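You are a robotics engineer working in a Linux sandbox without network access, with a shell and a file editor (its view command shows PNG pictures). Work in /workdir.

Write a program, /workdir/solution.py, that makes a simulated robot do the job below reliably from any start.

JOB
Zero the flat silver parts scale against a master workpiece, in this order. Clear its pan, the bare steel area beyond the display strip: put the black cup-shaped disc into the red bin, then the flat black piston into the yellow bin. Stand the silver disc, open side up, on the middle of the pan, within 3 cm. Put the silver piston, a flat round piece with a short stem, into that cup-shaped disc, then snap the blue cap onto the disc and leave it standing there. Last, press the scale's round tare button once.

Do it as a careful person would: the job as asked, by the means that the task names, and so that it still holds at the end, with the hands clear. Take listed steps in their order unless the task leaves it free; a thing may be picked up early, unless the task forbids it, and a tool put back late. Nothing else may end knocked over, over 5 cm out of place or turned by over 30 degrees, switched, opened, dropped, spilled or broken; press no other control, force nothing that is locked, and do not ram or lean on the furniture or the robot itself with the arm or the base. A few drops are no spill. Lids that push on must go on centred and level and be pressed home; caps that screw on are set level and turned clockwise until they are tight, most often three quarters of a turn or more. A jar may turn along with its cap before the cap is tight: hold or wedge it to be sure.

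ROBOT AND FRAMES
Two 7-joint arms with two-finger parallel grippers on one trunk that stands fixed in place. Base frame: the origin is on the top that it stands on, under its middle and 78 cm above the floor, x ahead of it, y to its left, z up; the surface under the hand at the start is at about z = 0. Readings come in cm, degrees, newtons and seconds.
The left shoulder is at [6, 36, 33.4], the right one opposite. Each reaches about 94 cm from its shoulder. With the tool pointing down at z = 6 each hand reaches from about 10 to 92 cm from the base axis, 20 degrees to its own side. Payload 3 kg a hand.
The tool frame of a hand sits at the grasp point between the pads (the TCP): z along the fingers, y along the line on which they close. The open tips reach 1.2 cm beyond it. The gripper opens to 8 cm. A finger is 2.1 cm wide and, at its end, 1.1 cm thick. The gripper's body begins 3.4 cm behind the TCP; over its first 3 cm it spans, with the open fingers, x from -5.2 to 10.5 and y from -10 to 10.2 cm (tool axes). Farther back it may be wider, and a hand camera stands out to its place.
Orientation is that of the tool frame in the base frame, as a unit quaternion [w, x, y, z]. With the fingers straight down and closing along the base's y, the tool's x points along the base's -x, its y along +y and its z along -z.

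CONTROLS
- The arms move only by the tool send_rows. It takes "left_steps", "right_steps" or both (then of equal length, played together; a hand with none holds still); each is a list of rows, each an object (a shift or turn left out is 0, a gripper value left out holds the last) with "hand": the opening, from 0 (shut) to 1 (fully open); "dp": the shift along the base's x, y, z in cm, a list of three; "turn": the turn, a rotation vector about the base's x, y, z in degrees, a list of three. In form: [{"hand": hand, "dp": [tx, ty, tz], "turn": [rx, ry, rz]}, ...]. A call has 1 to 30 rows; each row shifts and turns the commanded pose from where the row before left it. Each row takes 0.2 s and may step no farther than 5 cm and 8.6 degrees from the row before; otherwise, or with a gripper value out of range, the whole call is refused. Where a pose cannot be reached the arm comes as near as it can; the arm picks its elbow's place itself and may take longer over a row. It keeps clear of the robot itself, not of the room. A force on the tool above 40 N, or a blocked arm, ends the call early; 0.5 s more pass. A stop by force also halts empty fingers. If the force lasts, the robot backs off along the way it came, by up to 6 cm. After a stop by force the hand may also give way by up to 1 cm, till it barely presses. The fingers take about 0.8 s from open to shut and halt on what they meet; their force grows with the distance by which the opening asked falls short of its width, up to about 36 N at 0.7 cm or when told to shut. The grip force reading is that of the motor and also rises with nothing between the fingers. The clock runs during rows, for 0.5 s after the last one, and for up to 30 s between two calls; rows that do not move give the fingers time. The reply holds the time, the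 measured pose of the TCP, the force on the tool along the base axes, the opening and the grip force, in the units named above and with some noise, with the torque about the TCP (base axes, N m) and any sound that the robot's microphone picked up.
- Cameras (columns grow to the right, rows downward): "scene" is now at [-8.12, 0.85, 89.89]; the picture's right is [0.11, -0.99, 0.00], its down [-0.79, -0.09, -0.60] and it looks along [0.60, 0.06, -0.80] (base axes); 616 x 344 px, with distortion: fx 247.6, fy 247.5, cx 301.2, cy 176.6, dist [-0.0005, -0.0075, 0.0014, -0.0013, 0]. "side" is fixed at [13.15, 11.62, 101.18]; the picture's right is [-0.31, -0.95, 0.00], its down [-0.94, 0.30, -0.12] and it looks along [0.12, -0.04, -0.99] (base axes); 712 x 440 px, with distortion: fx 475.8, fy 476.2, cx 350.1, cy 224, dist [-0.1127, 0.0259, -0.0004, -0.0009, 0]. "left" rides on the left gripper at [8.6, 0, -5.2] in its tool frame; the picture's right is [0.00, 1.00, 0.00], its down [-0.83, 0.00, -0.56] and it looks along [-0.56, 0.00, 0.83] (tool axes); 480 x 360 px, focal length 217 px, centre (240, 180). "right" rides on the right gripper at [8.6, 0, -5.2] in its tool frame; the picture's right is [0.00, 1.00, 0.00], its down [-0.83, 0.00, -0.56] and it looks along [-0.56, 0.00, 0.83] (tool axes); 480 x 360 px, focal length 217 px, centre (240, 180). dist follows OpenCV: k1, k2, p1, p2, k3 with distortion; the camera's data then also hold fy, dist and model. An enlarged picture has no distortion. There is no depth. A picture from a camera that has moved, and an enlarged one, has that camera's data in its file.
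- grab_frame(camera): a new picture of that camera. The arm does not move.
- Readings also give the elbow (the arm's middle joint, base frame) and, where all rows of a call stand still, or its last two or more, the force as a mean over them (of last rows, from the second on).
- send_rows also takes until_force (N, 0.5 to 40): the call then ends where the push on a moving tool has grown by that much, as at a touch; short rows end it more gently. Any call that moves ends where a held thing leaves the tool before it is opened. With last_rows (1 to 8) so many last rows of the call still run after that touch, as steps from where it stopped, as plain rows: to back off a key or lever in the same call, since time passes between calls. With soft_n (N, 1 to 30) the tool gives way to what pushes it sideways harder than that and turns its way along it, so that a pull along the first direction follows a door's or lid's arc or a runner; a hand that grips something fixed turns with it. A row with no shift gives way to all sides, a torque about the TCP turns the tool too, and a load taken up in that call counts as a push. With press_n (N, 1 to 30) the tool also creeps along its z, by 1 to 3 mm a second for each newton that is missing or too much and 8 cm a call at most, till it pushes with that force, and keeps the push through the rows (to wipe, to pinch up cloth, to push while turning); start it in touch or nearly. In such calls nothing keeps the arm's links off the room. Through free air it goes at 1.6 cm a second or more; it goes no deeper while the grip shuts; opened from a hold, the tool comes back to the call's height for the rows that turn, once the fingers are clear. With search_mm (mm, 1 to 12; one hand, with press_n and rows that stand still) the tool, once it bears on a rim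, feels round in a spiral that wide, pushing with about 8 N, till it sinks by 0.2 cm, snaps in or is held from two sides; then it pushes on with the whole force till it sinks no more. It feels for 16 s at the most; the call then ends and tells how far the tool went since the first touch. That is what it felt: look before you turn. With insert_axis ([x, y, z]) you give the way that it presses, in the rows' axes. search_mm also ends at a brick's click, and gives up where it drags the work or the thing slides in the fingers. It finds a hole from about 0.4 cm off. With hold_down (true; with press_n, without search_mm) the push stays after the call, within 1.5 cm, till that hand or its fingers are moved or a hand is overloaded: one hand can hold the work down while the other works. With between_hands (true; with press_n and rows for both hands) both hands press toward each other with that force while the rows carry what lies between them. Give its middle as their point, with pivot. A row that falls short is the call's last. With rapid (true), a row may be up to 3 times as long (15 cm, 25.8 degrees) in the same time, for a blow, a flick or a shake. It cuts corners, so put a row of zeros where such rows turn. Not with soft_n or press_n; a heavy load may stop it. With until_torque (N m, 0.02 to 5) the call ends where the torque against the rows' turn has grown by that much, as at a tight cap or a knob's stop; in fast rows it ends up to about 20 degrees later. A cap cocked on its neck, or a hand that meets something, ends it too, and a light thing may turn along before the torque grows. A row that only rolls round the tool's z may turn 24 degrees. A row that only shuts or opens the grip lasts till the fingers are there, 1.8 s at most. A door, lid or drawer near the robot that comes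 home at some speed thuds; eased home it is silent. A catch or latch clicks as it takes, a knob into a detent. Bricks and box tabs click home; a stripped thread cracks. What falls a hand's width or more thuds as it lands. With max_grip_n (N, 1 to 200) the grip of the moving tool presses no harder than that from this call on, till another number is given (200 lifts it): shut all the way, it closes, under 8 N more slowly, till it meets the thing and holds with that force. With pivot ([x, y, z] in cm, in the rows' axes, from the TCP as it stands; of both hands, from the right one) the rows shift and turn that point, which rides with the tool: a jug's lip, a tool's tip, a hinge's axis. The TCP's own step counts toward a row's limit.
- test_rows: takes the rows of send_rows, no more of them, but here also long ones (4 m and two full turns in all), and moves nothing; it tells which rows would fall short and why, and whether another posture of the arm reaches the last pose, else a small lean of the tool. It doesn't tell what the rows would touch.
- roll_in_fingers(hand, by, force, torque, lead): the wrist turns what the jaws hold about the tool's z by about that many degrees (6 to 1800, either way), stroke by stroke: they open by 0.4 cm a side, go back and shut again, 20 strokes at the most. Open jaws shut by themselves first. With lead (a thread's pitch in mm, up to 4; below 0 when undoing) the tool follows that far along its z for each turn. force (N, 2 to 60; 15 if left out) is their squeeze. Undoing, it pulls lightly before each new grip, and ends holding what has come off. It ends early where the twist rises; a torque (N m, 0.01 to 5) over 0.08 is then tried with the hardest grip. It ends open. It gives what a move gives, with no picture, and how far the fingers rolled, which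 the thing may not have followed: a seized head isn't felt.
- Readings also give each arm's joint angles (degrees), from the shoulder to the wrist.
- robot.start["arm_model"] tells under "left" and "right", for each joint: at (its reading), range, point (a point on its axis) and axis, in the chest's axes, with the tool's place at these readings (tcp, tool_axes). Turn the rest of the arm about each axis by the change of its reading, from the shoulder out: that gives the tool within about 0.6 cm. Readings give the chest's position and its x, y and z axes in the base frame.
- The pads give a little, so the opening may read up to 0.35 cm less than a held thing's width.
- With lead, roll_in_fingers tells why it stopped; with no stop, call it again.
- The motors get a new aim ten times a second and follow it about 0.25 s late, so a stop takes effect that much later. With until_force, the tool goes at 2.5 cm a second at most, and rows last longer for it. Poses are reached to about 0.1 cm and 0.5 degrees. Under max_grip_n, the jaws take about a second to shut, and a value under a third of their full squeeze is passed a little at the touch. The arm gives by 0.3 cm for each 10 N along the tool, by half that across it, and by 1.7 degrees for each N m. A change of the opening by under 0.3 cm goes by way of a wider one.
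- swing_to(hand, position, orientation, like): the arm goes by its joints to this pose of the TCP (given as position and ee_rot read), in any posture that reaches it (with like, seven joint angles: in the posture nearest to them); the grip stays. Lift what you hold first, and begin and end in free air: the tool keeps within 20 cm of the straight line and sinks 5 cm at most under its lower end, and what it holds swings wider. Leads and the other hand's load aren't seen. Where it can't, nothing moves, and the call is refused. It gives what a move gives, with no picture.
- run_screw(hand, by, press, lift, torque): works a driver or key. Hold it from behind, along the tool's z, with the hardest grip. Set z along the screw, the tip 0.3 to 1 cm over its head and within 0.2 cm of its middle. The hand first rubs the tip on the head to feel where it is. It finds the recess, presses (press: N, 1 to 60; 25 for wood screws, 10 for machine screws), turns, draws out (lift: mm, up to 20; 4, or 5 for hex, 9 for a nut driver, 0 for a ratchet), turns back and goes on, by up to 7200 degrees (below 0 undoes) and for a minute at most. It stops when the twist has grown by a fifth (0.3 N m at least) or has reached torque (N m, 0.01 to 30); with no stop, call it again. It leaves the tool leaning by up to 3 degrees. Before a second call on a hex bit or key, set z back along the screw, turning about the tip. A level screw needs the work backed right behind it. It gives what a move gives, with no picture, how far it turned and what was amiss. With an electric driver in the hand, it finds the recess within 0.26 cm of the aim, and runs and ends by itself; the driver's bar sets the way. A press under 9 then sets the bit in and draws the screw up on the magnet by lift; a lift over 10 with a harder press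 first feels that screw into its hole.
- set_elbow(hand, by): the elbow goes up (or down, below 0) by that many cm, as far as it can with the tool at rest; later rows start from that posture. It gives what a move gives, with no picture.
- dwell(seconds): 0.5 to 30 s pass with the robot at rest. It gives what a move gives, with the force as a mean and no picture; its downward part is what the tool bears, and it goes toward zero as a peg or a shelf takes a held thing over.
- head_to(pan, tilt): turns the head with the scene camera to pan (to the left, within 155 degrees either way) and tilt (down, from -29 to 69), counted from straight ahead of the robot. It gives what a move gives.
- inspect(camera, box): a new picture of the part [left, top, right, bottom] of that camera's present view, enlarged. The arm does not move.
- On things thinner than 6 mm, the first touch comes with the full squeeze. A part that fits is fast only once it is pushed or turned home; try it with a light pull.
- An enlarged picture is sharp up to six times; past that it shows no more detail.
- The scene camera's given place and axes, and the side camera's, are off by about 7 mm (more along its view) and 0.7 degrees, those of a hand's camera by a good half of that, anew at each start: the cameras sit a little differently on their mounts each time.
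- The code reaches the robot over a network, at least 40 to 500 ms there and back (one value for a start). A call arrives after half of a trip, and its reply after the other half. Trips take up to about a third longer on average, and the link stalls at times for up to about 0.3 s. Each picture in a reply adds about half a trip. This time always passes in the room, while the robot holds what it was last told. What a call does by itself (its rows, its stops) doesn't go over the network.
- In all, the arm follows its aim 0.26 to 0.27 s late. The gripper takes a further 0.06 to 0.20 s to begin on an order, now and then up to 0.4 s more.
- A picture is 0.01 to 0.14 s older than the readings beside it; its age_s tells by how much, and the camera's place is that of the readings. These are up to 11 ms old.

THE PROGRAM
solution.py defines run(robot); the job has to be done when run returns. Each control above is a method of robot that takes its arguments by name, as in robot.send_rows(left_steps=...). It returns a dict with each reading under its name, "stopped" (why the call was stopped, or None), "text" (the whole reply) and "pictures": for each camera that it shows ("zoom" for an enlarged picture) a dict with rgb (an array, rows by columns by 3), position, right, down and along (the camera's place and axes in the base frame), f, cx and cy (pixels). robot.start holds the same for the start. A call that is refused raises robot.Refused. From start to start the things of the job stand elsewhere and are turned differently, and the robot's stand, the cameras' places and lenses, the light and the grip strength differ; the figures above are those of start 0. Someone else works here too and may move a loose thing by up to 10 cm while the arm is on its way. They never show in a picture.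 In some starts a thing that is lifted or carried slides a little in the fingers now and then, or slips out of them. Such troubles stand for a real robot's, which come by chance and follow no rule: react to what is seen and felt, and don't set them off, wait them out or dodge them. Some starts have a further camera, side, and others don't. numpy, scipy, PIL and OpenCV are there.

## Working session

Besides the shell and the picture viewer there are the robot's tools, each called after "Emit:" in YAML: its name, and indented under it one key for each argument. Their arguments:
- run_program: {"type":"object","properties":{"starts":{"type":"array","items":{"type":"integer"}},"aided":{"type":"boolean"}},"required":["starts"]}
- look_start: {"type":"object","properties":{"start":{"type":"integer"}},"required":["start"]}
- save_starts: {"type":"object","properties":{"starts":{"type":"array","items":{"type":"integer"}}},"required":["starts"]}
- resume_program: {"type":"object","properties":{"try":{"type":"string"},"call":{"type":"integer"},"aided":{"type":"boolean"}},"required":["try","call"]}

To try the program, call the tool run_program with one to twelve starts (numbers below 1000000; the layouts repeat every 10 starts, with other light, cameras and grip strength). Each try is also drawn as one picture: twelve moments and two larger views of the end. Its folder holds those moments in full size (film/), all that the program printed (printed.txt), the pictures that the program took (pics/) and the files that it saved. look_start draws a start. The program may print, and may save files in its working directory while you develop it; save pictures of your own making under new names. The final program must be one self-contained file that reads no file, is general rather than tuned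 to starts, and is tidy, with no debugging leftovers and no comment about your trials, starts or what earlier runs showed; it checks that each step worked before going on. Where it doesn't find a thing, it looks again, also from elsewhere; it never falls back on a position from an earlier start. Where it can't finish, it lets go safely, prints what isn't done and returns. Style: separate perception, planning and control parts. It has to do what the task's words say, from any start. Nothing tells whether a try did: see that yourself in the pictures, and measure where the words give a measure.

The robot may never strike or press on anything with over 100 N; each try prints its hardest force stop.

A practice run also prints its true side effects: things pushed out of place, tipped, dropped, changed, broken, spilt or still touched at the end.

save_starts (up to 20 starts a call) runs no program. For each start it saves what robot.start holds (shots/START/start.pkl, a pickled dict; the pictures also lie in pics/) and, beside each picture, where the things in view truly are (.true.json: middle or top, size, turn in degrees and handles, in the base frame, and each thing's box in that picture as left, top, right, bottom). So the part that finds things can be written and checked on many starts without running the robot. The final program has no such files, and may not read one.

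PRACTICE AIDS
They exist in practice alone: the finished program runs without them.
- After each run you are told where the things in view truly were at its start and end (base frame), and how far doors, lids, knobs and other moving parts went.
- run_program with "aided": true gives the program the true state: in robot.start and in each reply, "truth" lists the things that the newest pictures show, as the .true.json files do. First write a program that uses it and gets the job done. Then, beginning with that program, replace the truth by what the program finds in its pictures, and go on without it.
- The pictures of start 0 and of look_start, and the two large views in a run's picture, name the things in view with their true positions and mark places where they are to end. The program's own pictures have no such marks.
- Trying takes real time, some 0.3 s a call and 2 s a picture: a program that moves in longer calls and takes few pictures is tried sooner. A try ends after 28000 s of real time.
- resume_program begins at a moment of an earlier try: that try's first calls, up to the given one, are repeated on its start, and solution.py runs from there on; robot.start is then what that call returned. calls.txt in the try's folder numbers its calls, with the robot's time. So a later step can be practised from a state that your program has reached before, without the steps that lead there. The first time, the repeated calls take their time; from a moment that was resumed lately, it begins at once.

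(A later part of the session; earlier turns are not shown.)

```bash
cd /workdir && wc -l src/*.py solution.py && cat src/d_ctrl.py | sed -n 1,330p
```

```text
   187 src/a_head.py
   543 src/b_see.py
   457 src/c_plan.py
   805 src/d_ctrl.py
    41 src/z_extra.py
  2003 solution.py
  4036 total
# ======================================================================================
# Control
# ======================================================================================

GRIP_FORCE = 25
ATTEMPTS = 6
MOST_OFF_MIDDLE = {"silver disc": 2.0, "capped disc": 2.6}      # farther off, it is stood on the pan anew
PARKED = {side: Pose(np.array([34.0, 57.0 * sign, 42.0]), 20.0 * sign) for side, sign in OUTWARD.items()}
PARKED_JOINTS = [-37, -40, 0, 141, 0, 78, -17]
VANTAGES = ((31, 0, 28), (53, 4, 36), (38, 20, 30), (38, -18, 30), (24, 0, 26), (40, 4, 38), (60, -6, 38))


class Setback(Exception):
    """A step did not go as planned; it may be tried again."""


class Arm:
    """One arm with its fingers and its camera."""

    def __init__(self, robot, side, readings):
        self.robot, self.side, self.readings = robot, side, readings
        self.mount = None       # the camera's mount error, once it has been measured
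        self.targets_tried = []     # the parts on which it was tried to measure it
        self.load = None
        self.sounds = []

    def reading(self, name):
        return self.readings[f"{self.side}_{name}"]

    @property
    def point(self):
        return np.array(self.reading("position"), float)

    @property
    def opening(self):
        return max(self.reading("grip_width"), 0.0)

    @property
    def axes(self):
        """The tool's axes, from the joint angles, which are read more finely than its quaternion."""
        model, turn = self.robot.start["arm_model"][self.side], Rotation.identity()
        for axis, at, now in zip(model["axis"], model["at"], self.reading("joint angles")):
            turn = turn * Rotation.from_rotvec(np.multiply(axis, now - at) / np.linalg.norm(axis), degrees=True)
        return np.transpose(self.readings["chest axes"]) @ turn.as_matrix() @ np.transpose(model["tool_axes"])

    @property
    def pose(self):
        axes, middle = self.axes, bearing(self.side, self.point) - 45 * OUTWARD[self.side]
        yaw = np.degrees(np.arctan2(-axes[0, 1], axes[1, 1]))
        pitch = np.degrees(np.arctan2(-axes[2, 0], -axes[2, 2]))
        return Pose(self.point, middle + (yaw - middle + 180) % 360 - 180, pitch)

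    @property
    def contorted(self):
        """Whether the shoulder has wound itself up to near the end of its travel."""
        return np.abs(self.reading("joint angles")[:3]).max() > 135

    def call(self, control, **arguments):
        """Call one of the robot's controls, and keep its readings and what it heard."""
        try:
            reply = control(**arguments)
        except self.robot.Refused as refusal:
            raise Setback(f"a move was refused ({refusal})") from refusal
        self.readings.update(reply)
        self.sounds += [line for line in reply["text"].splitlines() if line.startswith("heard")]
        LOG("J", self.side, np.round(self.reading("joint angles")).astype(int).tolist(), self.point.round(1).tolist())
        return reply

    def send(self, rows, **options):
        """Play rows; gives why they were stopped, or None."""
        for first in range(0, len(rows), 30):
            reply = self.call(self.robot.send_rows, **{f"{self.side}_steps": rows[first:first + 30]}, **options)
            if reply["stopped"] and "as much as was asked" not in reply["stopped"] or "out of reach" in reply["text"]: LOG("TEXT", reply["stopped"], [l for l in reply["text"].splitlines() if "reach" in l or "heard" in l], self.point, self.opening)  # LOG
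            if reply["stopped"] or "out of reach" in reply["text"]:
                return reply["stopped"]
        return None

    def rows_through(self, poses, most_shift=4.5, most_turn=8.0):
        """Rows that lead from the present pose through poses."""
        rows, point, axes = [], self.point, self.axes
        for pose in poses:
            shift, turn = pose.point - point, Rotation.from_matrix(pose.axes @ axes.T).as_rotvec(degrees=True)
            count = int(max(np.linalg.norm(shift) / most_shift, np.linalg.norm(turn) / most_turn)) + 1
            rows += [{"dp": (shift / count).tolist(), "turn": (turn / count).tolist()}] * count
            point, axes = pose.point, pose.axes
        return rows

    def can_follow(self, poses):
        """Ask the robot whether the arm reaches all the poses."""
        samples = [poses[k] for k in np.unique(np.linspace(0, len(poses) - 1, 30).round().astype(int))]
        try:
            verdict = self.robot.test_rows(**{f"{self.side}_steps": self.rows_through(samples, np.inf, np.inf)})["text"]
        except self.robot.Refused:
            return False
        if "every row is in reach" not in verdict: LOG("TEST", self.side, poses[-1], verdict[:400].replace("\n", " "))  # LOG
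        return "every row is in reach" in verdict

    def follow(self, poses):
        """Go through poses; tells whether the last one was reached."""
        stopped = self.send(self.rows_through(poses) + [{}, {}])
        self.check_load()
        if stopped:
            raise Setback(f"the {self.side} arm was stopped ({stopped})")
        return np.linalg.norm(self.point - poses[-1].point) < 0.6

    def move(self, pose):
        if not self.follow(sweep(self.pose, pose)):
            raise Setback(f"the {self.side} arm fell short")

    def ease(self, poses, force, step=0.1):
        """Go slowly through poses until something pushes back; tells whether something did."""
        stopped = self.send(self.rows_through(poses, step, 2.0), until_force=force)
        self.check_load()
        return bool(stopped)

    def feel(self, shift, force, step=0.1):
        """Shift slowly until something pushes back; tells whether something did."""
        count = int(np.linalg.norm(shift) / step) + 1
        stopped = self.send([{"dp": (np.asarray(shift) / count).tolist()}] * count, until_force=force)
        self.check_load()
        return bool(stopped)

    def unwind(self):
        """Rise, and swing by the joints into the parking pose with the arm untwisted."""
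        self.send(self.rows_through([self.pose.raised_to(30)]))
        parked = PARKED[self.side]
        self.call(self.robot.swing_to, hand=self.side, position=parked.point.tolist(), like=PARKED_JOINTS,
                  orientation=np.roll(Rotation.from_matrix(parked.axes).as_quat(), 1).tolist())
        self.check_load()

    def grip(self, width):
        self.send([{"hand": float(np.clip(width / 8, 0, 1))}, {}], max_grip_n=GRIP_FORCE)

    def check_load(self):
        if self.load and (self.opening < 0.5 * self.load.width or "left the" in self.readings["text"]):
            name, self.load = self.load.name, None
            raise Setback(f"the {name} slipped out of the fingers")

    def held(self):
        """The foot and the axis of the load, in the base frame."""
        return self.point + self.axes @ self.load.foot, self.axes @ self.load.axis

    def view(self, picture, with_load=True):
        """A picture of the hand's camera as a view, in which the hand and its load are hidden."""
        margin = 0.35 if self.mount is None else 0.05
        hidden = [box_points(np.subtract(lower, margin), np.add(upper, margin), 9)
                  for lower, upper in (PALM, *finger_boxes(self.opening))]
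        if self.load and with_load:
            hidden.append(self.load.foot + 1.08 * (self.load.points() - self.load.foot))
        return View(picture, np.zeros(6) if self.mount is None else self.mount,
                    [self.point + points @ self.axes.T for points in hidden])

    def picture(self):
        return self.view(self.robot.grab_frame(camera=self.side)["pictures"][self.side])

    def enlarged(self, box):
        return self.view(self.robot.inspect(camera=self.side, box=[int(round(v)) for v in box])["pictures"]["zoom"])

    def close_up(self, points):
        """An enlarged picture that holds the points."""
        lens = self.robot.start["pictures"][self.side]
        size = np.array(lens["rgb"].shape[1::-1])
        axes = dict(zip(("right", "down", "along"), np.array(CAMERA_AXES) @ self.axes.T))
        pixels = self.view({**lens, **axes, "position": self.point + self.axes @ CAMERA_PLACE}).project(points)
        half = size / 2 * np.clip((np.ptp(pixels, axis=0) / size).max(), 1 / 6, 1)
        middle = np.clip((pixels.min(0) + pixels.max(0)) / 2, half, size - half)
        return self.enlarged([*(middle - half), *(middle + half)])

    def survey(self, in_detail):
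        """The camera's whole view and, in detail, its four quarters enlarged."""
        whole = self.picture()
        height, width = whole.rgb.shape[:2]
        return [whole] + [self.enlarged([x * width, y * height, (x + 0.55) * width, (y + 0.55) * height])
                          for x in (0, 0.45) for y in (0, 0.35) if in_detail]


class Job:
    """The steps of the job. One arm works at a time; the other is parked."""

    def __init__(self, robot):
        readings = dict(robot.start)
        self.arms = {side: Arm(robot, side, readings) for side in SHOULDERS}
        self.arm = self.arms["right"]
        self.world = World()
        self.tare_clicked = False

    def heard(self, sound):
        return any(sound in line for arm in self.arms.values() for line in arm.sounds)

    # ---- moving about ----

    def take_route(self, goal, lowest, onward):
        """Follow the first free route that the arm can reach all along; tells whether the hand got there."""
        arm = self.arm
        trip = (arm.side, self.world, arm.opening, arm.load, arm.pose, goal, lowest)
        for route in itertools.chain(itertools.islice(plan_routes(*trip), 20), plan_detours(*trip)):
            if arm.can_follow(route + sweep(goal, onward or goal)):
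                return arm.follow([pose for k, pose in enumerate(route) if pose.point[2] < 24 or k % 2] + [goal])
        LOG("no way", arm.pose, goal)
        return False

    def reach(self, goal, lowest=TRAVEL_HEIGHT, onward=None):
        """Try for a pose by a free way, such that the arm can go on from there to the pose `onward`."""
        arrived = self.take_route(goal, lowest, onward)
        if not arrived and self.arm.contorted:
            LOG("UNWIND")
            self.arm.unwind()
            arrived = self.take_route(goal, max(lowest, TRAVEL_HEIGHT), onward)
        if not arrived:
            self.world.unreached.append((self.arm.side, goal))
        return arrived

    def travel(self, goal, lowest=TRAVEL_HEIGHT, onward=None):
        if not self.reach(goal, lowest, onward):
            raise Setback(f"the {self.arm.side} hand did not get to its place")

    def park(self):
        self.travel(PARKED[self.arm.side], lowest=14)

    def use(self, side):
        """Go on with this arm."""
        if side != self.arm.side:
            self.park()
            self.arm = self.arms[side]

    def side_costs(self):
        """What it costs to go on with each arm."""
        return {side: 3.0 * (side != self.arm.side) for side in SHOULDERS}

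    # ---- looking ----

    def sight(self, name, foot, view=None, slack=1.2):
        """Where the part stands, if a close picture shows it upright near this place."""
        shape = SHAPES[name]
        view = view or self.arm.close_up(shape.hull(foot, slack))
        view = view.behind(self.world.screens(foot, view.origin))
        rough = self.arm.mount is None
        seen = fit_round(view, shape, foot, slack=slack, depth=1.5 if rough else 0.3)
        LOG("sight", name, foot.round(2), "->", seen.foot.round(2), round(seen.score, 2))
        if seen.score < shape.least_score or abs(seen.foot[2] - foot[2]) > (2.5 if rough else 0.8):
            return None
        return settled(view, shape, seen, foot[2])

    def spot(self, name, views, centre):
        """Pick the part out of a survey and confirm it in a close picture."""
        shape = SHAPES[name]
        for foot in self.world.candidates(views, name, shape, centre)[:3]:
            view = self.arm.close_up(shape.hull(foot, 1.2))
            foot = self.sight(name, foot, view)
            if foot is not None and has_its_colour(view, shape, foot) and not is_in_station(self.world, foot):
                self.world.parts[name] = np.r_[foot[:2], self.world.floor(foot)]
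                return

    def go_round(self, point):
        """Bring the camera to two sides of a point in turn, as far as they can be reached."""
        arm = self.arm
        for turn in (25, -65):
            yaw = bearing(arm.side, point) + turn * OUTWARD[arm.side]
            pose = plan_look(arm.side, self.world, point, yaw, arm.opening, HOVER)
            if pose is not None and self.reach(pose):
                yield pose

    def examine(self, name, place):
        """Look closely, from two sides, whether the part stands or lies near this place, and note it if so."""
        world, shape = self.world, SHAPES[name].tipped
        world.forget(name)
        views = [self.arm.close_up(shape.hull(place, 1.8)) for _ in self.go_round(place + UP)]
        if len(views) < 2:
            return
        feet = [self.sight(name, place, view, slack=1.5) for view in views]
        if all(foot is not None for foot in feet):
            world.parts[name] = np.mean(feet, axis=0)
            return
        seen = fit_any_way(views, shape, place, slack=1.5)
        LOG("any way", name, place.round(1), seen.foot.round(2), seen.axis.round(2), round(seen.score, 2))
        DUMP("any", name, [(view.picture, view.mount, view.hidden) for view in views], place, seen.foot, seen.axis, seen.score)  # LOG
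        if seen.score > 0.3 and is_open_ground(world, seen.foot):
            world.parts[name] = seen.foot
            if seen.tilt > 8:
                world.tipped[name] = seen.axis

    def spot_tipped(self, name, views, centre):
        """Examine whatever in a survey might be the part lying some other way up."""
        lumps = self.world.candidates(views, name, SHAPES[name].tipped, centre)
        for place in [place for place in lumps if is_open_ground(self.world, place)][:3]:
            if name not in self.world.parts:
                self.examine(name, place)

    def search(self, names=(), near=None):
        """Survey from one place after another until the fixtures and the named parts are found.
        A part that was lost `near` a place may have tipped."""
        world = self.world

        def missing():
            return [name for name in names if name not in world.parts] + world.missing()

        for name in names:
            world.forget(name)
        nearby = () if near is None else ((near[0], near[1], 24), (near[0] + 8, near[1] - 6, 30))
        for vantage in nearby + VANTAGES:
            pose = plan_survey(self.arm.side, world, vantage)
            if pose is None or not self.reach(pose, lowest=20):
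                continue
            views, centre = self.arm.survey(in_detail=not set(names) <= set(world.parts)), pose.point[:2]
            world.note_fixtures(views, centre)
            for spot, name in itertools.product((self.spot, self.spot_tipped) if nearby else (self.spot,), names):
                if world.scale and name not in world.parts:
                    spot(name, views, centre)
            LOG("survey", vantage, world.scale, world.pallet, world.bins, {k: v.round(1).tolist() for k, v in world.parts.items()})
            if not missing():
                return
        raise Setback(f"cannot find the {', '.join(missing())}")

    def watch_fixtures(self):
        """Check in passing that the bins and the scale stand where they stood; tells whether one had to be sought."""
        world, view = self.world, self.arm.picture()
        if any(np.linalg.norm(view.origin - place) < 3 for place in world.misleading):
            return False
        before = world.fixtures()
        for colour in world.follow_bins(view):
            del world.bins[colour]
        if world.follow_scale(view):
            world.scale = None
        gone = world.missing()
        if gone:
            LOG("gone", gone)
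            self.search(near=before[gone[0]].middle)
            if all(flat_distance(before[name].middle, world.fixtures()[name].middle) < 1.5 for name in gone):
                world.misleading.append(view.origin)
        return bool(gone)
```

```bash
cd /workdir && cat src/a_head.py
```

```text
"""Zero the parts scale against a master workpiece.

The file has four parts: the shapes of the things, perception (pictures in, places out),
planning (places in, hand poses out) and control (the arms and the steps of the job).
Lengths are in cm, angles in degrees, forces in newtons, places in the base frame.
"""
import itertools
from dataclasses import dataclass, replace

import cv2
import numpy as np
from scipy.optimize import least_squares, minimize
from scipy.signal import correlate
from scipy.spatial.transform import Rotation

UP = np.array([0.0, 0.0, 1.0])


def turned(yaw):
    """The matrix of a turn about the vertical."""
    return Rotation.from_euler("z", yaw, degrees=True).as_matrix()


def flat_distance(a, b):
    return float(np.hypot(a[0] - b[0], a[1] - b[1]))


# ======================================================================================
# Shapes
# ======================================================================================

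def circle(radius, centre=(0, 0)):
    angle = np.linspace(0, 2 * np.pi, 120, endpoint=False)
    return np.column_stack([np.cos(angle), np.sin(angle)]) * radius + centre


def oblong(half, corner=0.0, centre=(0, 0)):
    """Evenly spaced points round a rectangle with rounded corners."""
    arc = circle(corner + 1e-3)
    knots = arc + np.sign(np.roll(arc, -1, 0) + arc) * (np.array(half) - corner)
    knots = np.vstack([knots, knots[:1]])
    length = np.r_[0, np.cumsum(np.linalg.norm(np.diff(knots, axis=0), axis=1))]
    along = np.arange(0, length[-1], 0.05)
    return np.column_stack([np.interp(along, length, knots[:, k]) for k in (0, 1)]) + centre


def box_points(lower, upper, spacing=1.2):
    """Points on the faces of a box."""
    ticks = [np.linspace(a, b, int(np.ceil((b - a) / spacing)) + 1) for a, b in zip(lower, upper)]
    points = np.array(list(itertools.product(*ticks)))
    return points[(np.isclose(points, lower) | np.isclose(points, upper)).any(1)]


def tube_points(radius, bottom, top):
    """Points on the wall of an upright tube."""
    return np.array([(x, y, z) for x, y in circle(radius)[::6]
                     for z in np.linspace(bottom, top, int(np.ceil((top - bottom) / 1.2)) + 1)])


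@dataclass(frozen=True)
class Shape:
    """A round thing, measured from the middle of its foot."""
    colour: str
    solids: tuple               # tubes: inner radius, outer radius, bottom, top
    edges: tuple                # circular edges that show from near by: radius, height
    face: tuple                 # a circle on its upper face: radius, height
    marks: tuple = ()           # circular edges that show from afar: radius, height, weight
    underside: tuple = ()       # circular edges that show once it has tipped
    flanks: bool = False        # whether the straight outlines of its tubes count as edges
    waist: float = 0.0          # the height at which it is widest
    grip_width: float = 0.0
    grip_height: float = 0.0
    tip_height: float = 0.0     # no corner of a finger that takes it goes lower
    usual_lean: float = 20.0    # of the fingers that take it, at most
    least_score: float = 0.47   # of a fit that counts as a sighting

    @property
    def radius(self):
        return max(solid[1] for solid in self.solids)

    @property
    def height(self):
        return max(solid[3] for solid in self.solids)

    @property
    def tipped(self):
        """The shape as it shows when it lies any way up; from afar it is no more than a lump."""
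        lump = tuple((share * self.radius, 0.8 * self.radius, 0.14) for share in np.linspace(0.7, 1.15, 10))
        return replace(self, edges=self.edges + self.underside, flanks=True, marks=lump)

    def hull(self, foot, margin=0.0):
        """Points round the thing as it stands there."""
        return foot + tube_points(self.radius + margin, 0, self.height)

    def waist_height(self, axis):
        """How high the middle of its waist is when it lies with its axis this way."""
        return max(radius * np.hypot(*axis[:2]) + (self.waist - z) * axis[2]
                   for _, radius, *heights in self.solids for z in heights)

    def lying_foot(self, place, axis):
        """Its foot when it lies at this place with its axis this way."""
        return place + self.waist_height(axis) * UP - self.waist * axis


def cup_shape(colour, top, grip_height, least_score):
    return Shape(colour, solids=((0, 2.0, 0, 0.5), (1.5, 2.0, 0, top)),
                 edges=((1.935, top), (1.56, top), (1.995, top - 0.07), (1.5, top - 0.07), (0.4, 0.5)),
                 face=(1.75, top), marks=((1.97, top, 0.55), (1.53, top, 0.45)), underside=((1.935, 0), (1.995, 0.07)),
                 waist=top / 2, grip_width=4.0, grip_height=grip_height, tip_height=0.7, least_score=least_score)


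def piston_shape(colour):
    return Shape(colour, solids=((0, 1.43, 0, 0.6), (0, 1.48, 0.26, 0.34), (0, 0.4, 0, 1.55)),
                 edges=((1.365, 0.6), (1.425, 0.535), (1.425, 0.385), (1.47, 0.26), (1.42, 0.07),
                        (0.335, 1.55), (0.4, 1.49)),
                 face=(0.95, 0.6), marks=((1.41, 0.55, 0.75), (0.38, 1.55, 0.25)), underside=((1.365, 0),),
                 waist=0.3, grip_width=0.8, grip_height=1.97, tip_height=0.77, least_score=0.4)


SHAPES = {
    "black disc": cup_shape("black", top=2.1, grip_height=1.9, least_score=0.47),
    "black piston": piston_shape("black"),
    "silver disc": cup_shape("silver", top=2.5, grip_height=2.0, least_score=0.41),
    "silver piston": piston_shape("silver"),
    "blue cap": Shape("blue", solids=((0, 1.45, 0, 0.4), (0, 2.0, 0.4, 0.8)),
                      edges=((1.935, 0.8), (1.995, 0.735), (2.0, 0.48), (0.45, 0.8)),
                      face=(1.2, 0.8), marks=((1.98, 0.75, 1.0),), underside=((1.39, 0), (1.45, 0.06), (1.935, 0.4)),
                      waist=0.6, grip_width=4.0, grip_height=1.55, tip_height=0.25, usual_lean=10),
    "capped disc": Shape("blue", solids=((0, 2.0, 0, 2.9),),
                         edges=((1.935, 2.9), (1.995, 2.835), (2.0, 2.58), (0.45, 2.9)),
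                         face=(1.2, 2.9), marks=((1.98, 2.85, 1.0),), underside=((1.935, 0), (1.995, 0.07)),
                         waist=1.45, grip_width=4.0, grip_height=2.0, tip_height=0.7),
    "tare button": Shape("black", solids=((0, 0.9, 0, 0.25),), edges=((0.9, 0.2), (0.9, 0.02)), face=(0.75, 0.25),
                         marks=((0.9, 0.15, 1.0),)),
}
# The silver disc with the silver piston down on its floor; the edges are the piston's.
SEATED_PISTON = Shape("silver", solids=((1.5, 2.0, 0, 2.5), (0, 1.43, 0, 1.1), (0, 0.4, 0, 2.05)),
                      edges=((1.365, 1.1), (1.425, 1.035), (0.335, 2.05), (0.4, 1.99)), face=(0.3, 2.05),
                      least_score=0.4)
BORE_RADIUS = 1.5
CAP_SEAT = 2.1      # the height of the cap's foot over the disc's when it is on

SCALE_HALF, SCALE_TOP, SCALE_CORNER = (8.35, 7.85), 1.8, 1.7
PAN_MIDDLE, TARE_BUTTON, DISPLAY = (1.8, 0.0), (-6.2, -5.2), (-6.15, 0.0)   # in the scale's frame
DISPLAY_HALF = (1.25, 3.0)
BIN_HALF, BIN_TOP, BIN_LOW_END, BIN_SLOPE_START, BIN_FLOOR = (7.5, 5.0), 5.0, 3.0, 2.3, 0.3
PALLET_HALF, PALLET_TOP, PALLET_HOLE, PALLET_HOLE_RADIUS = (5.75, 9.25), 15.2, (3.15, 6.35), 2.15

CAMERA_PLACE = np.array([8.6, 0.0, -5.2])       # of a hand's camera, in the tool frame
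CAMERA_AXES = ((0, 1, 0), (-0.8275, 0, -0.5615), (-0.5615, 0, 0.8275))      # right, down, along
FINGER_TIP = 1.2
PALM = ((-3.2, -10.2, -3.5), (3.2, 10.2, -3.4))


def finger_boxes(opening):
    """Lower and upper corners of the boxes that hold the two fingers, in the tool frame."""
    boxes = []
    for side in (-1, 1):
        for thickness, back, front in ((1.25, -0.9, FINGER_TIP), (2.0, -2.0, -0.7), (2.8, -3.4, -1.8)):
            y = sorted((side * opening / 2, side * (opening / 2 + thickness)))
            boxes.append(((-1.05, y[0], back), (1.05, y[1], front)))
    return boxes


@dataclass(frozen=True)
class Place:
    """Where an oblong thing stands."""
    x: float
    y: float
    yaw: float

    def __repr__(self): return f"({self.x:.1f},{self.y:.1f},{self.yaw:.0f})"  # LOG

    @property
    def middle(self):
        return np.array([self.x, self.y, 0.0])

    def point(self, local, z=0.0):
        return self.middle + turned(self.yaw) @ [local[0], local[1], z]

    def local(self, points):
        return (points - self.middle) @ turned(self.yaw)

    def covers(self, points, half, margin=0.0):
        return (np.abs(self.local(points)[..., :2]) <= np.add(half, margin)).all(-1)
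```

```bash
cd /workdir && sed -n 330,805p src/d_ctrl.py
```

```text
        return bool(gone)

    def look_from_above(self, point, distance=HOVER + 2):
        pose = plan_look(self.arm.side, self.world, point, self.arm.pose.yaw, self.arm.opening, distance)
        if pose is None:
            raise Setback("there is no free place to look from")
        self.travel(pose)

    def locate(self, name, near):
        """Find a part again: first where it should be, then wherever it is."""
        foot = None if name in self.world.tipped else self.world.parts.get(name)
        if foot is not None:
            self.look_from_above(foot + SHAPES[name].height * UP)
            foot = self.sight(name, foot, slack=1.5)
        if foot is None:
            self.search([name], near)
        else:
            self.world.parts[name] = foot

    def calibrate(self):
        """Measure the mount error of the arm's camera by looking at one part from several sides."""
        arm, world, looks = self.arm, self.world, []
        arm.grip(6)
        name, poses = plan_camera_check(arm.side, world, arm.opening, arm.targets_tried)
        shape, foot, yaws = SHAPES[name], world.parts[name], []
        arm.targets_tried.append(name)
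        for pose in filter(self.reach, poses):
            view = arm.close_up(shape.hull(foot, 1.5))
            seen = fit_round(view.behind(world.screens(foot, view.origin)), shape, foot, slack=2.4, depth=1.8)
            if seen.score < shape.least_score:
                self.search([name], near=foot)
                raise Setback(f"the {name} was not where it had been seen")
            looks.append((view.picture, (seen.foot + shape.face[1] * UP - view.origin) @ view.axes))
            yaws.append(pose.yaw)
        if len(looks) < 5 or np.ptp(yaws) < 80:
            raise Setback("there is too little room to check the camera")
        mount, misfits = fit_mount(looks, foot[2] + shape.face[1])
        LOG("calibrated", name, arm.side, mount[:3].round(2), np.degrees(mount[3:]).round(2), (10 * misfits).round(2))
        if np.sort(misfits)[-2] > 0.07:
            raise Setback("the looks for checking the camera do not agree")
        arm.mount = mount

    # ---- handling ----

    def take(self, name, spots, tilt=0):
        """Grasp a part in a way that suits the spots where it is to go. One that has to stand is first set upright."""
        world = self.world
        for _ in range(ATTEMPTS):
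            if name not in world.parts:
                self.search([name], near=self.arm.point)
            if name in world.tipped:
                self.pick_up_tipped(name)
                if SHAPES[name].colour == "black":
                    return
                self.put_aside(tilt=0)
                self.examine(name, world.parts[name])
                continue
            expected, grasp = world.parts[name], plan_grasp(world, name, spots(), tilt, self.side_costs())
            LOG("plan", name, grasp and (grasp.side, grasp.pose, grasp.opening))
            if grasp is None:
                self.search([name], near=expected)
                raise Setback(f"there is no room to grasp the {name}")
            self.use(grasp.side)
            if self.arm.mount is None:
                self.calibrate()
            self.arm.grip(grasp.opening)
            if not self.reach(grasp.pose.backed(HOVER), onward=grasp.pose) or self.watch_fixtures():
                continue
            foot = self.sight(name, expected)
            if foot is None:
                self.search([name], near=expected)
                if flat_distance(world.parts[name], expected) < 1 and name not in world.tipped:
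                    self.examine(name, expected)
                continue
            world.parts[name], grasp = foot, grasp.shifted(foot - expected)
            if grasp.is_free(world, foot):
                self.pick_up(name, grasp)
                return
        raise Setback(f"could not get at the {name}")

    def pick_up(self, name, grasp):
        """From above a standing part: go down, take a last look, and shut the fingers on it."""
        arm, shape, expected = self.arm, SHAPES[name], self.world.parts[name]
        self.approach(grasp, shape.height + FINGER_TIP + 0.6 - shape.grip_height, step=0.5)
        foot = self.sight(name, expected, slack=0.5)
        if foot is None:
            self.back_off(grasp, f"the {name} was no longer under the fingers")
        self.close_on(grasp.shifted(foot - expected))
        arm.load = replace(grasp.load, foot=(foot - arm.point) @ arm.axes * [1, 0, 1], axis=UP @ arm.axes)
        self.world.forget(name)

    def pick_up_tipped(self, name):
        """Take a tipped part across its waist."""
        grasp = plan_pickup(self.world, name, self.side_costs())
        LOG("plan tipped", name, grasp and (grasp.side, grasp.pose, round(grasp.load.upright_pitch)))
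        self.world.forget(name)
        if grasp is None:
            raise Setback(f"there is no room to pick up the tipped {name}")
        self.use(grasp.side)
        self.arm.grip(grasp.opening)
        self.travel(grasp.pose.backed(HOVER), onward=grasp.pose)
        self.close_on(grasp)
        self.arm.load = grasp.load

    def approach(self, grasp, short, step):
        """Go in along the tool to `short` before the grasp, minding what the hand meets."""
        goal = grasp.pose.backed(short)
        if self.arm.ease([goal], 4, step) and self.arm.point[2] > goal.point[2] + 0.2:
            self.world.unreached.append((grasp.side, goal))
            self.back_off(grasp, f"the hand met something on its way to the {grasp.load.name}")

    def close_on(self, grasp):
        """Go in to the grasp, shut the fingers, and check that they hold something of the right width."""
        self.approach(grasp, 0, step=0.25)
        self.arm.grip(0)
        LOG("gripped", grasp.load.name, self.arm.opening, (self.arm.point - grasp.pose.point).round(2))
        if abs(self.arm.opening - grasp.load.width + 0.1) > 0.35:
            self.arm.grip(grasp.opening)
            self.back_off(grasp, f"the fingers did not get hold of the {grasp.load.name}")

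    def back_off(self, grasp, reason):
        self.arm.move(grasp.pose.backed(HOVER))
        raise Setback(reason)

    def measure_load(self, also=np.zeros((0, 3))):
        """See how the part sits in the fingers, in a picture that also holds these points; gives the picture."""
        arm, name = self.arm, self.arm.load.name
        shape, (foot, axis) = SHAPES[name], arm.held()
        picture = arm.close_up(np.vstack([shape.hull(foot, 0.5), shape.hull(foot - MOST_SLIDE * axis), also])).picture
        view = arm.view(picture, with_load=False)
        seen = fit_round(view, shape, foot, axis, slack=1.4, depth=1.2, tilts=[arm.axes[:, 1]])
        DUMP("load", name, picture, arm.mount, arm.point, arm.axes, arm.opening, foot, axis)  # LOG
        LOG("load", name, ((seen.foot - foot) @ arm.axes).round(2), round(seen.tilt, 1), round(seen.score, 2))
        if seen.score < shape.least_score - 0.07:
            raise Setback(f"cannot see how the {name} sits in the fingers")
        arm.load = replace(arm.load, foot=(seen.foot - arm.point) @ arm.axes, axis=seen.axis @ arm.axes)
        return picture

    def carry(self, spots, above=MOST_SLIDE + 0.3, tilt=0):
        """Bring the load to a height over the best of the spots; gives the pose in which it would rest there."""
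        arm = self.arm
        for _ in range(ATTEMPTS):
            _, pose = plan_release(arm.side, self.world, arm.load, spots, arm.pose.yaw, tilt)
            if pose is None:
                break
            if self.reach(pose.shifted(above * UP), min(arm.point[2], pose.point[2]) + 0.7, pose):
                return pose
        raise Setback(f"there is no room to put the {arm.load.name} down")

    def let_go(self):
        arm = self.arm
        arm.load = None
        arm.grip(arm.opening + 1.0)
        arm.move(arm.pose.backed(3))

    def set_down(self, pose):
        """Lower the load until it rests on something, a little below the pose at most, and let go."""
        arm = self.arm
        if not arm.feel(pose.point + 0.8 * UP - arm.point, 3, step=0.3):
            arm.feel(-1.1 * UP, 3)
        LOG("set down", (arm.point - pose.point).round(2), pose)
        name, foot = arm.load.name, arm.held()[0]
        if arm.point[2] > pose.point[2] + MOST_SLIDE + 0.2:
            self.world.taken.append(foot)
            arm.move(arm.pose.shifted(1.5 * UP))
            raise Setback(f"the {name} met something on its way down")
        self.world.parts[name] = np.r_[foot[:2], self.world.floor(foot)]
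        self.let_go()

    def put_aside(self, tilt=20):
        """Stand whatever is held on the nearest free place."""
        if self.arm.load:
            self.set_down(self.carry(free_spots(self.world, self.arm.held()[0]), tilt=tilt))

    def insert(self, name):
        """Take a part to the silver disc, lead it into the bore, and let go."""
        world, disc, depth = self.world, SHAPES["silver disc"], ENTRIES[name].depth

        def spots():
            return [(0.0, world.parts["silver disc"] + disc.height * UP)]

        self.take(name, spots)
        arm = self.arm
        for _ in range(ATTEMPTS):
            pose, cup = self.carry(spots()), world.parts["silver disc"]
            picture = self.measure_load(also=cup + tube_points(3.0, 2, 2.5))
            seen = fit_round(arm.view(picture), disc, cup, slack=1.3)
            LOG("cup", (seen.foot - cup).round(3), round(seen.score, 2))
            if seen.score < disc.least_score - 0.1:
                world.taken.append(world.forget("silver disc"))
                raise Setback("the silver disc is no longer in its place")
            world.parts["silver disc"], mouth = seen.foot, seen.foot + disc.height * UP
            way = plan_entry(arm.side, world, arm.load, mouth, pose.yaw)
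            arm.move(way[0])
            blocked = arm.ease(way, 3.5, step=0.14)
            foot = arm.held()[0]
            LOG("entry", name, round(way[0].pitch - way[-1].pitch), (foot - mouth).round(2), arm.readings["stopped"] and arm.readings["stopped"][:18])
            fingers_allow = arm.load.foot @ -arm.load.axis - FINGER_TIP + 0.05
            if self.heard("snap") or mouth[2] - foot[2] > (0.55 if blocked else 0.3) * min(depth, fingers_allow):
                world.parts["silver disc"] = np.r_[foot[:2], cup[2]]
                return self.let_go()
            arm.move(arm.pose.shifted(1.2 * UP))
        raise Setback(f"the {name} does not go into the silver disc")

    def rest_fingers_over(self, point, opening=0):
        """Bring the fingers over a point that they are to press; gives the pose in which they would touch it."""
        side, pose = plan_press(self.world, point, opening, self.side_costs())
        if pose is None:
            raise Setback("there is no room to press")
        self.use(side)
        self.arm.grip(4)
        self.travel(pose.backed(HOVER), onward=pose)
        return pose

    # ---- the steps of the job ----

    def look_round(self):
        """Raise both hands, park the left one, and find everything."""
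        for side in ("right", "left"):
            self.arm = self.arms[side]
            self.arm.move(self.arm.pose.raised_to(32))
        self.use("right")
        self.search(["blue cap", "black disc", "black piston", "silver disc", "silver piston"])

    def is_in_bin(self, name, colour):
        """Look for the part in the bin and, if it is not seen there, wherever it is."""
        world, lost_at = self.world, self.arm.point
        self.look_from_above(world.bins[colour].middle, distance=15)
        self.watch_fixtures()
        place, foot = world.bins[colour], world.forget(name)
        if foot is not None:
            foot = self.sight(name, foot, slack=2.0)
        if foot is None:
            foot = black_thing_in_bin(self.arm.close_up(place.middle + tube_points(9, 0, BIN_TOP)), place)
        if foot is None:
            self.search([name], near=lost_at)
        else:
            world.parts[name] = foot
        return world.bins[colour].covers(world.parts[name], BIN_HALF, -0.5)

    def put_in_bin(self, name, colour):
        """Set a black part down in its bin, and look that it is there."""
        world = self.world

        def spots():
            return bin_spots(world.bins[colour])

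        may_be_in = name not in world.parts or world.bins[colour].covers(world.parts[name], BIN_HALF)
        if may_be_in and self.is_in_bin(name, colour):
            return
        self.take(name, spots, tilt=20)
        for _ in range(ATTEMPTS):
            planned = world.bins[colour].middle
            pose = self.carry(spots(), BIN_TOP + MOST_SLIDE + 0.3, tilt=20)
            if not self.watch_fixtures() and flat_distance(planned, world.bins[colour].middle) < 1.0:
                LOG("bin pose", pose, self.arm.side)
                self.set_down(pose)
                if self.is_in_bin(name, colour):
                    return
                break
        raise Setback(f"the {name} is not in the {colour} bin")

    def is_on_pan(self, name, within):
        """Look whether the part stands on the middle of the pan."""
        self.locate(name, near=self.world.pan_middle())
        self.watch_fixtures()
        off = flat_distance(self.world.parts[name], self.world.pan_middle())
        LOG("on pan", name, round(off, 2))
        return off < within and name not in self.world.tipped

    def stand_on_pan(self, name):
        """Stand the part on the middle of the pan, and look that it is there."""
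        world = self.world

        def spots():
            return [(0.0, world.pan_middle())]

        self.take(name, spots)
        for _ in range(ATTEMPTS):
            pose = self.carry(spots())
            self.measure_load()
            if not self.watch_fixtures() and abs(self.arm.load.upright_pitch - pose.pitch) < 6:
                self.set_down(self.arm.load.pose_for(world.pan_middle(), pose.yaw, pose.pitch))
                if self.is_on_pan(name, 1.5):
                    return
                break
        raise Setback(f"the {name} is not on the middle of the pan")

    def keep_on_pan(self, name):
        if not self.is_on_pan(name, MOST_OFF_MIDDLE[name]):
            self.stand_on_pan(name)

    def look_on_disc(self, name, most_sunk):
        """Note the part's place if it lies on the silver disc's rim."""
        rim = self.world.parts["silver disc"] + SHAPES["silver disc"].height * UP
        view = self.arm.close_up(SHAPES[name].hull(rim, 1.5))
        seen = fit_round(view, SHAPES[name], rim - 0.2 * UP, slack=1.8, depth=0.5, tilts=np.eye(3)[:2])
        LOG("on disc", name, (seen.foot - rim).round(2), round(seen.tilt, 1), round(seen.score, 2))
        if seen.score > 0.56 and seen.foot[2] > rim[2] - most_sunk:
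            self.world.parts[name] = seen.foot
            return seen
        return None

    def sees_piston_in(self, cup):
        """Whether a picture from here shows the piston down on the floor of the disc at this place."""
        seen = fit_round(self.arm.close_up(SHAPES["silver disc"].hull(cup, 0.2)), SEATED_PISTON, cup, slack=0.15)
        LOG("seated", (seen.foot - cup).round(2), round(seen.score, 2))
        return seen.score > SEATED_PISTON.least_score

    def press_into_bore(self):
        """Press one finger into the silver disc; gives how far over the disc's foot its tip came to rest."""
        cup, disc = self.world.parts["silver disc"], SHAPES["silver disc"]
        pose = self.rest_fingers_over(cup + disc.height * UP, opening=4)
        arm = self.arm
        arm.move(pose.backed(2.2))
        arm.ease([pose.backed(-1.1)], 3)
        if arm.point[2] < pose.point[2] + 1.0:
            arm.ease([pose.backed(-1.1)], 30)
        height = disc.height + arm.point[2] - pose.point[2]
        LOG("poked", height.round(2), arm.reading("wrist_force"))
        arm.move(pose.backed(3))
        return height

    def piston_is_seated(self):
        """Look whether the piston lies on the disc's floor. Where that is not seen, feel for its stem,
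        which also presses down a piston that has jammed in the bore at a slant."""
        for _ in range(ATTEMPTS):
            self.keep_on_pan("silver disc")
            cup = self.world.parts["silver disc"]
            if self.sees_piston_in(cup) or any(self.sees_piston_in(cup) for _ in self.go_round(cup + 3 * UP)):
                return True
            if self.look_on_disc("silver piston", 0.25):
                return False
            proud = self.press_into_bore() - SEATED_PISTON.face[1]
            if proud < 0.12:
                return proud > -0.2
        return False

    def put_piston_in(self):
        """Put the silver piston into the disc, unless it has already fallen in, and check it."""
        if {"silver piston", "silver disc"} <= set(self.world.parts) or not self.piston_is_seated():
            self.insert("silver piston")
            if not self.piston_is_seated():
                raise Setback("the silver piston does not lie in the disc")

    def cap_lies_flat(self):
        """Look whether the cap lies level and centred on the disc, with its plug in the bore."""
        world = self.world
        if "silver disc" in world.parts:
            self.look_from_above(world.parts["silver disc"] + 3 * UP)
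            seen = self.look_on_disc("blue cap", 0.8)
            if seen:
                sunk = seen.foot[2] - world.parts["silver disc"][2] < CAP_SEAT + 0.25
                if sunk and seen.tilt < 3.5:
                    world.parts["silver disc"] = np.r_[seen.foot[:2], world.parts["silver disc"][2]]
                return sunk and seen.tilt < 3.5
        if not self.heard("snap"):
            self.keep_on_pan("silver disc")
        return False

    def lay_cap_on(self):
        """Lay the cap on the disc, unless it already lies there, and check it."""
        name, world = "blue cap", self.world
        untouched = {name, "silver disc"} <= set(world.parts) and world.parts[name][2] < CAP_SEAT
        if untouched or not self.cap_lies_flat():
            self.insert(name)
            if not self.cap_lies_flat():
                raise Setback("the blue cap does not lie flat on the disc")

    def press_cap(self):
        """Press the cap with the shut fingers till it is heard to snap."""
        pose = self.rest_fingers_over(self.world.parts["silver disc"] + SHAPES["capped disc"].height * UP)
        arm = self.arm
        arm.grip(0)
        arm.move(pose.shifted(0.6 * UP))
        for force in (16, 24, 32):
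            if not arm.feel(-2.0 * UP, force) or self.heard("snap"):
                break
        LOG("pressed", force, (arm.point - pose.point).round(2), arm.reading("wrist_force"), arm.sounds)
        arm.move(pose.backed(3))
        arm.grip(5)
        if not self.heard("snap"):
            raise Setback("the blue cap has not snapped on")

    def snap_cap_on(self):
        """Snap the cap onto the disc, and look that the two stand on the middle of the pan."""
        if not self.heard("snap"):
            self.lay_cap_on()
            self.press_cap()
        self.world.join_parts()
        self.keep_on_pan("capped disc")

    def click_tare(self):
        """Press the tare button in one light stroke, and listen for its click."""
        world, name = self.world, "tare button"
        button = world.scale.point(TARE_BUTTON, SCALE_TOP)
        pose = self.rest_fingers_over(button + SHAPES[name].height * UP)
        if self.arm.mount is None:
            self.calibrate()
            self.travel(pose.backed(HOVER))
        arm, foot = self.arm, self.sight(name, button)
        if foot is None:
            world.scale = None
            self.search()
            self.keep_on_pan("capped disc")
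            raise Setback("the tare button is not where it was seen")
        pose = pose.shifted(foot - button)
        arm.grip(0)
        arm.move(pose.shifted(1.2 * UP))
        arm.move(pose.shifted(0.6 * UP))
        arm.sounds.clear()
        arm.send([{"dp": [0, 0, -0.05]}] * 26 + [{"dp": [0, 0, 0.3]}] * 2, until_force=2.5, last_rows=2)
        LOG("tare", arm.readings["stopped"], arm.sounds, (arm.point - pose.point).round(2))
        self.tare_clicked = any("click" in line for line in arm.sounds)
        arm.move(pose.backed(3))
        arm.grip(6)

    def scale_reads_zero(self):
        display = self.world.scale.point(DISPLAY, SCALE_TOP)
        self.look_from_above(display, distance=12)
        self.watch_fixtures()
        return display_reads_zero(self.arm.close_up(display + tube_points(4, 0, 0)), self.world.scale)

    def tare(self):
        """Press the tare button, never again once it has clicked; then look at the pan and the display."""
        if not self.tare_clicked:
            self.click_tare()
        self.keep_on_pan("capped disc")
        if not self.scale_reads_zero():
            raise Setback("the scale does not read zero")

    # ---- the whole job ----

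    def attempt(self, step):
        """Do a step, trying again after a setback or any other fault; tells whether it was done."""
        for _ in range(ATTEMPTS):
            try:
                if step != self.look_round and self.world.missing():
                    self.search()
                self.put_aside()
                step()
                return True
            except Exception as fault:
                print(f"{type(fault).__name__}: {fault}.")
                LOG("SETBACK", fault, self.arm.point, self.arm.readings["clock"], "" if isinstance(fault, Setback) else __import__("traceback").format_exc())
        return False

    def lower_and_let_go(self):
        if self.arm.load:
            self.arm.feel(-self.arm.held()[0][2] * UP, 3, step=0.3)
            self.let_go()

    def withdraw(self):
        """Let go of whatever is still held and take the hand clear."""
        for action in (self.put_aside, self.lower_and_let_go, self.park):
            try:
                action()
            except Exception as fault:
                print(f"While withdrawing: {fault}.")

    def run(self):
        """Do the steps in their order, as far as they succeed, and tell what is left."""
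        steps = (("look round", self.look_round),
                 ("put the black disc into the red bin", lambda: self.put_in_bin("black disc", "red")),
                 ("put the black piston into the yellow bin", lambda: self.put_in_bin("black piston", "yellow")),
                 ("stand the silver disc on the pan", lambda: self.stand_on_pan("silver disc")),
                 ("put the silver piston into the disc", self.put_piston_in),
                 ("snap the blue cap on", self.snap_cap_on),
                 ("press the tare button", self.tare))
        undone = [text for text, _ in itertools.dropwhile(lambda step: self.attempt(step[1]), steps)]
        self.withdraw()
        print(f"Not done: {'; '.join(undone)}." if undone else "Done.")


def run(robot):
    Job(robot).run()
```

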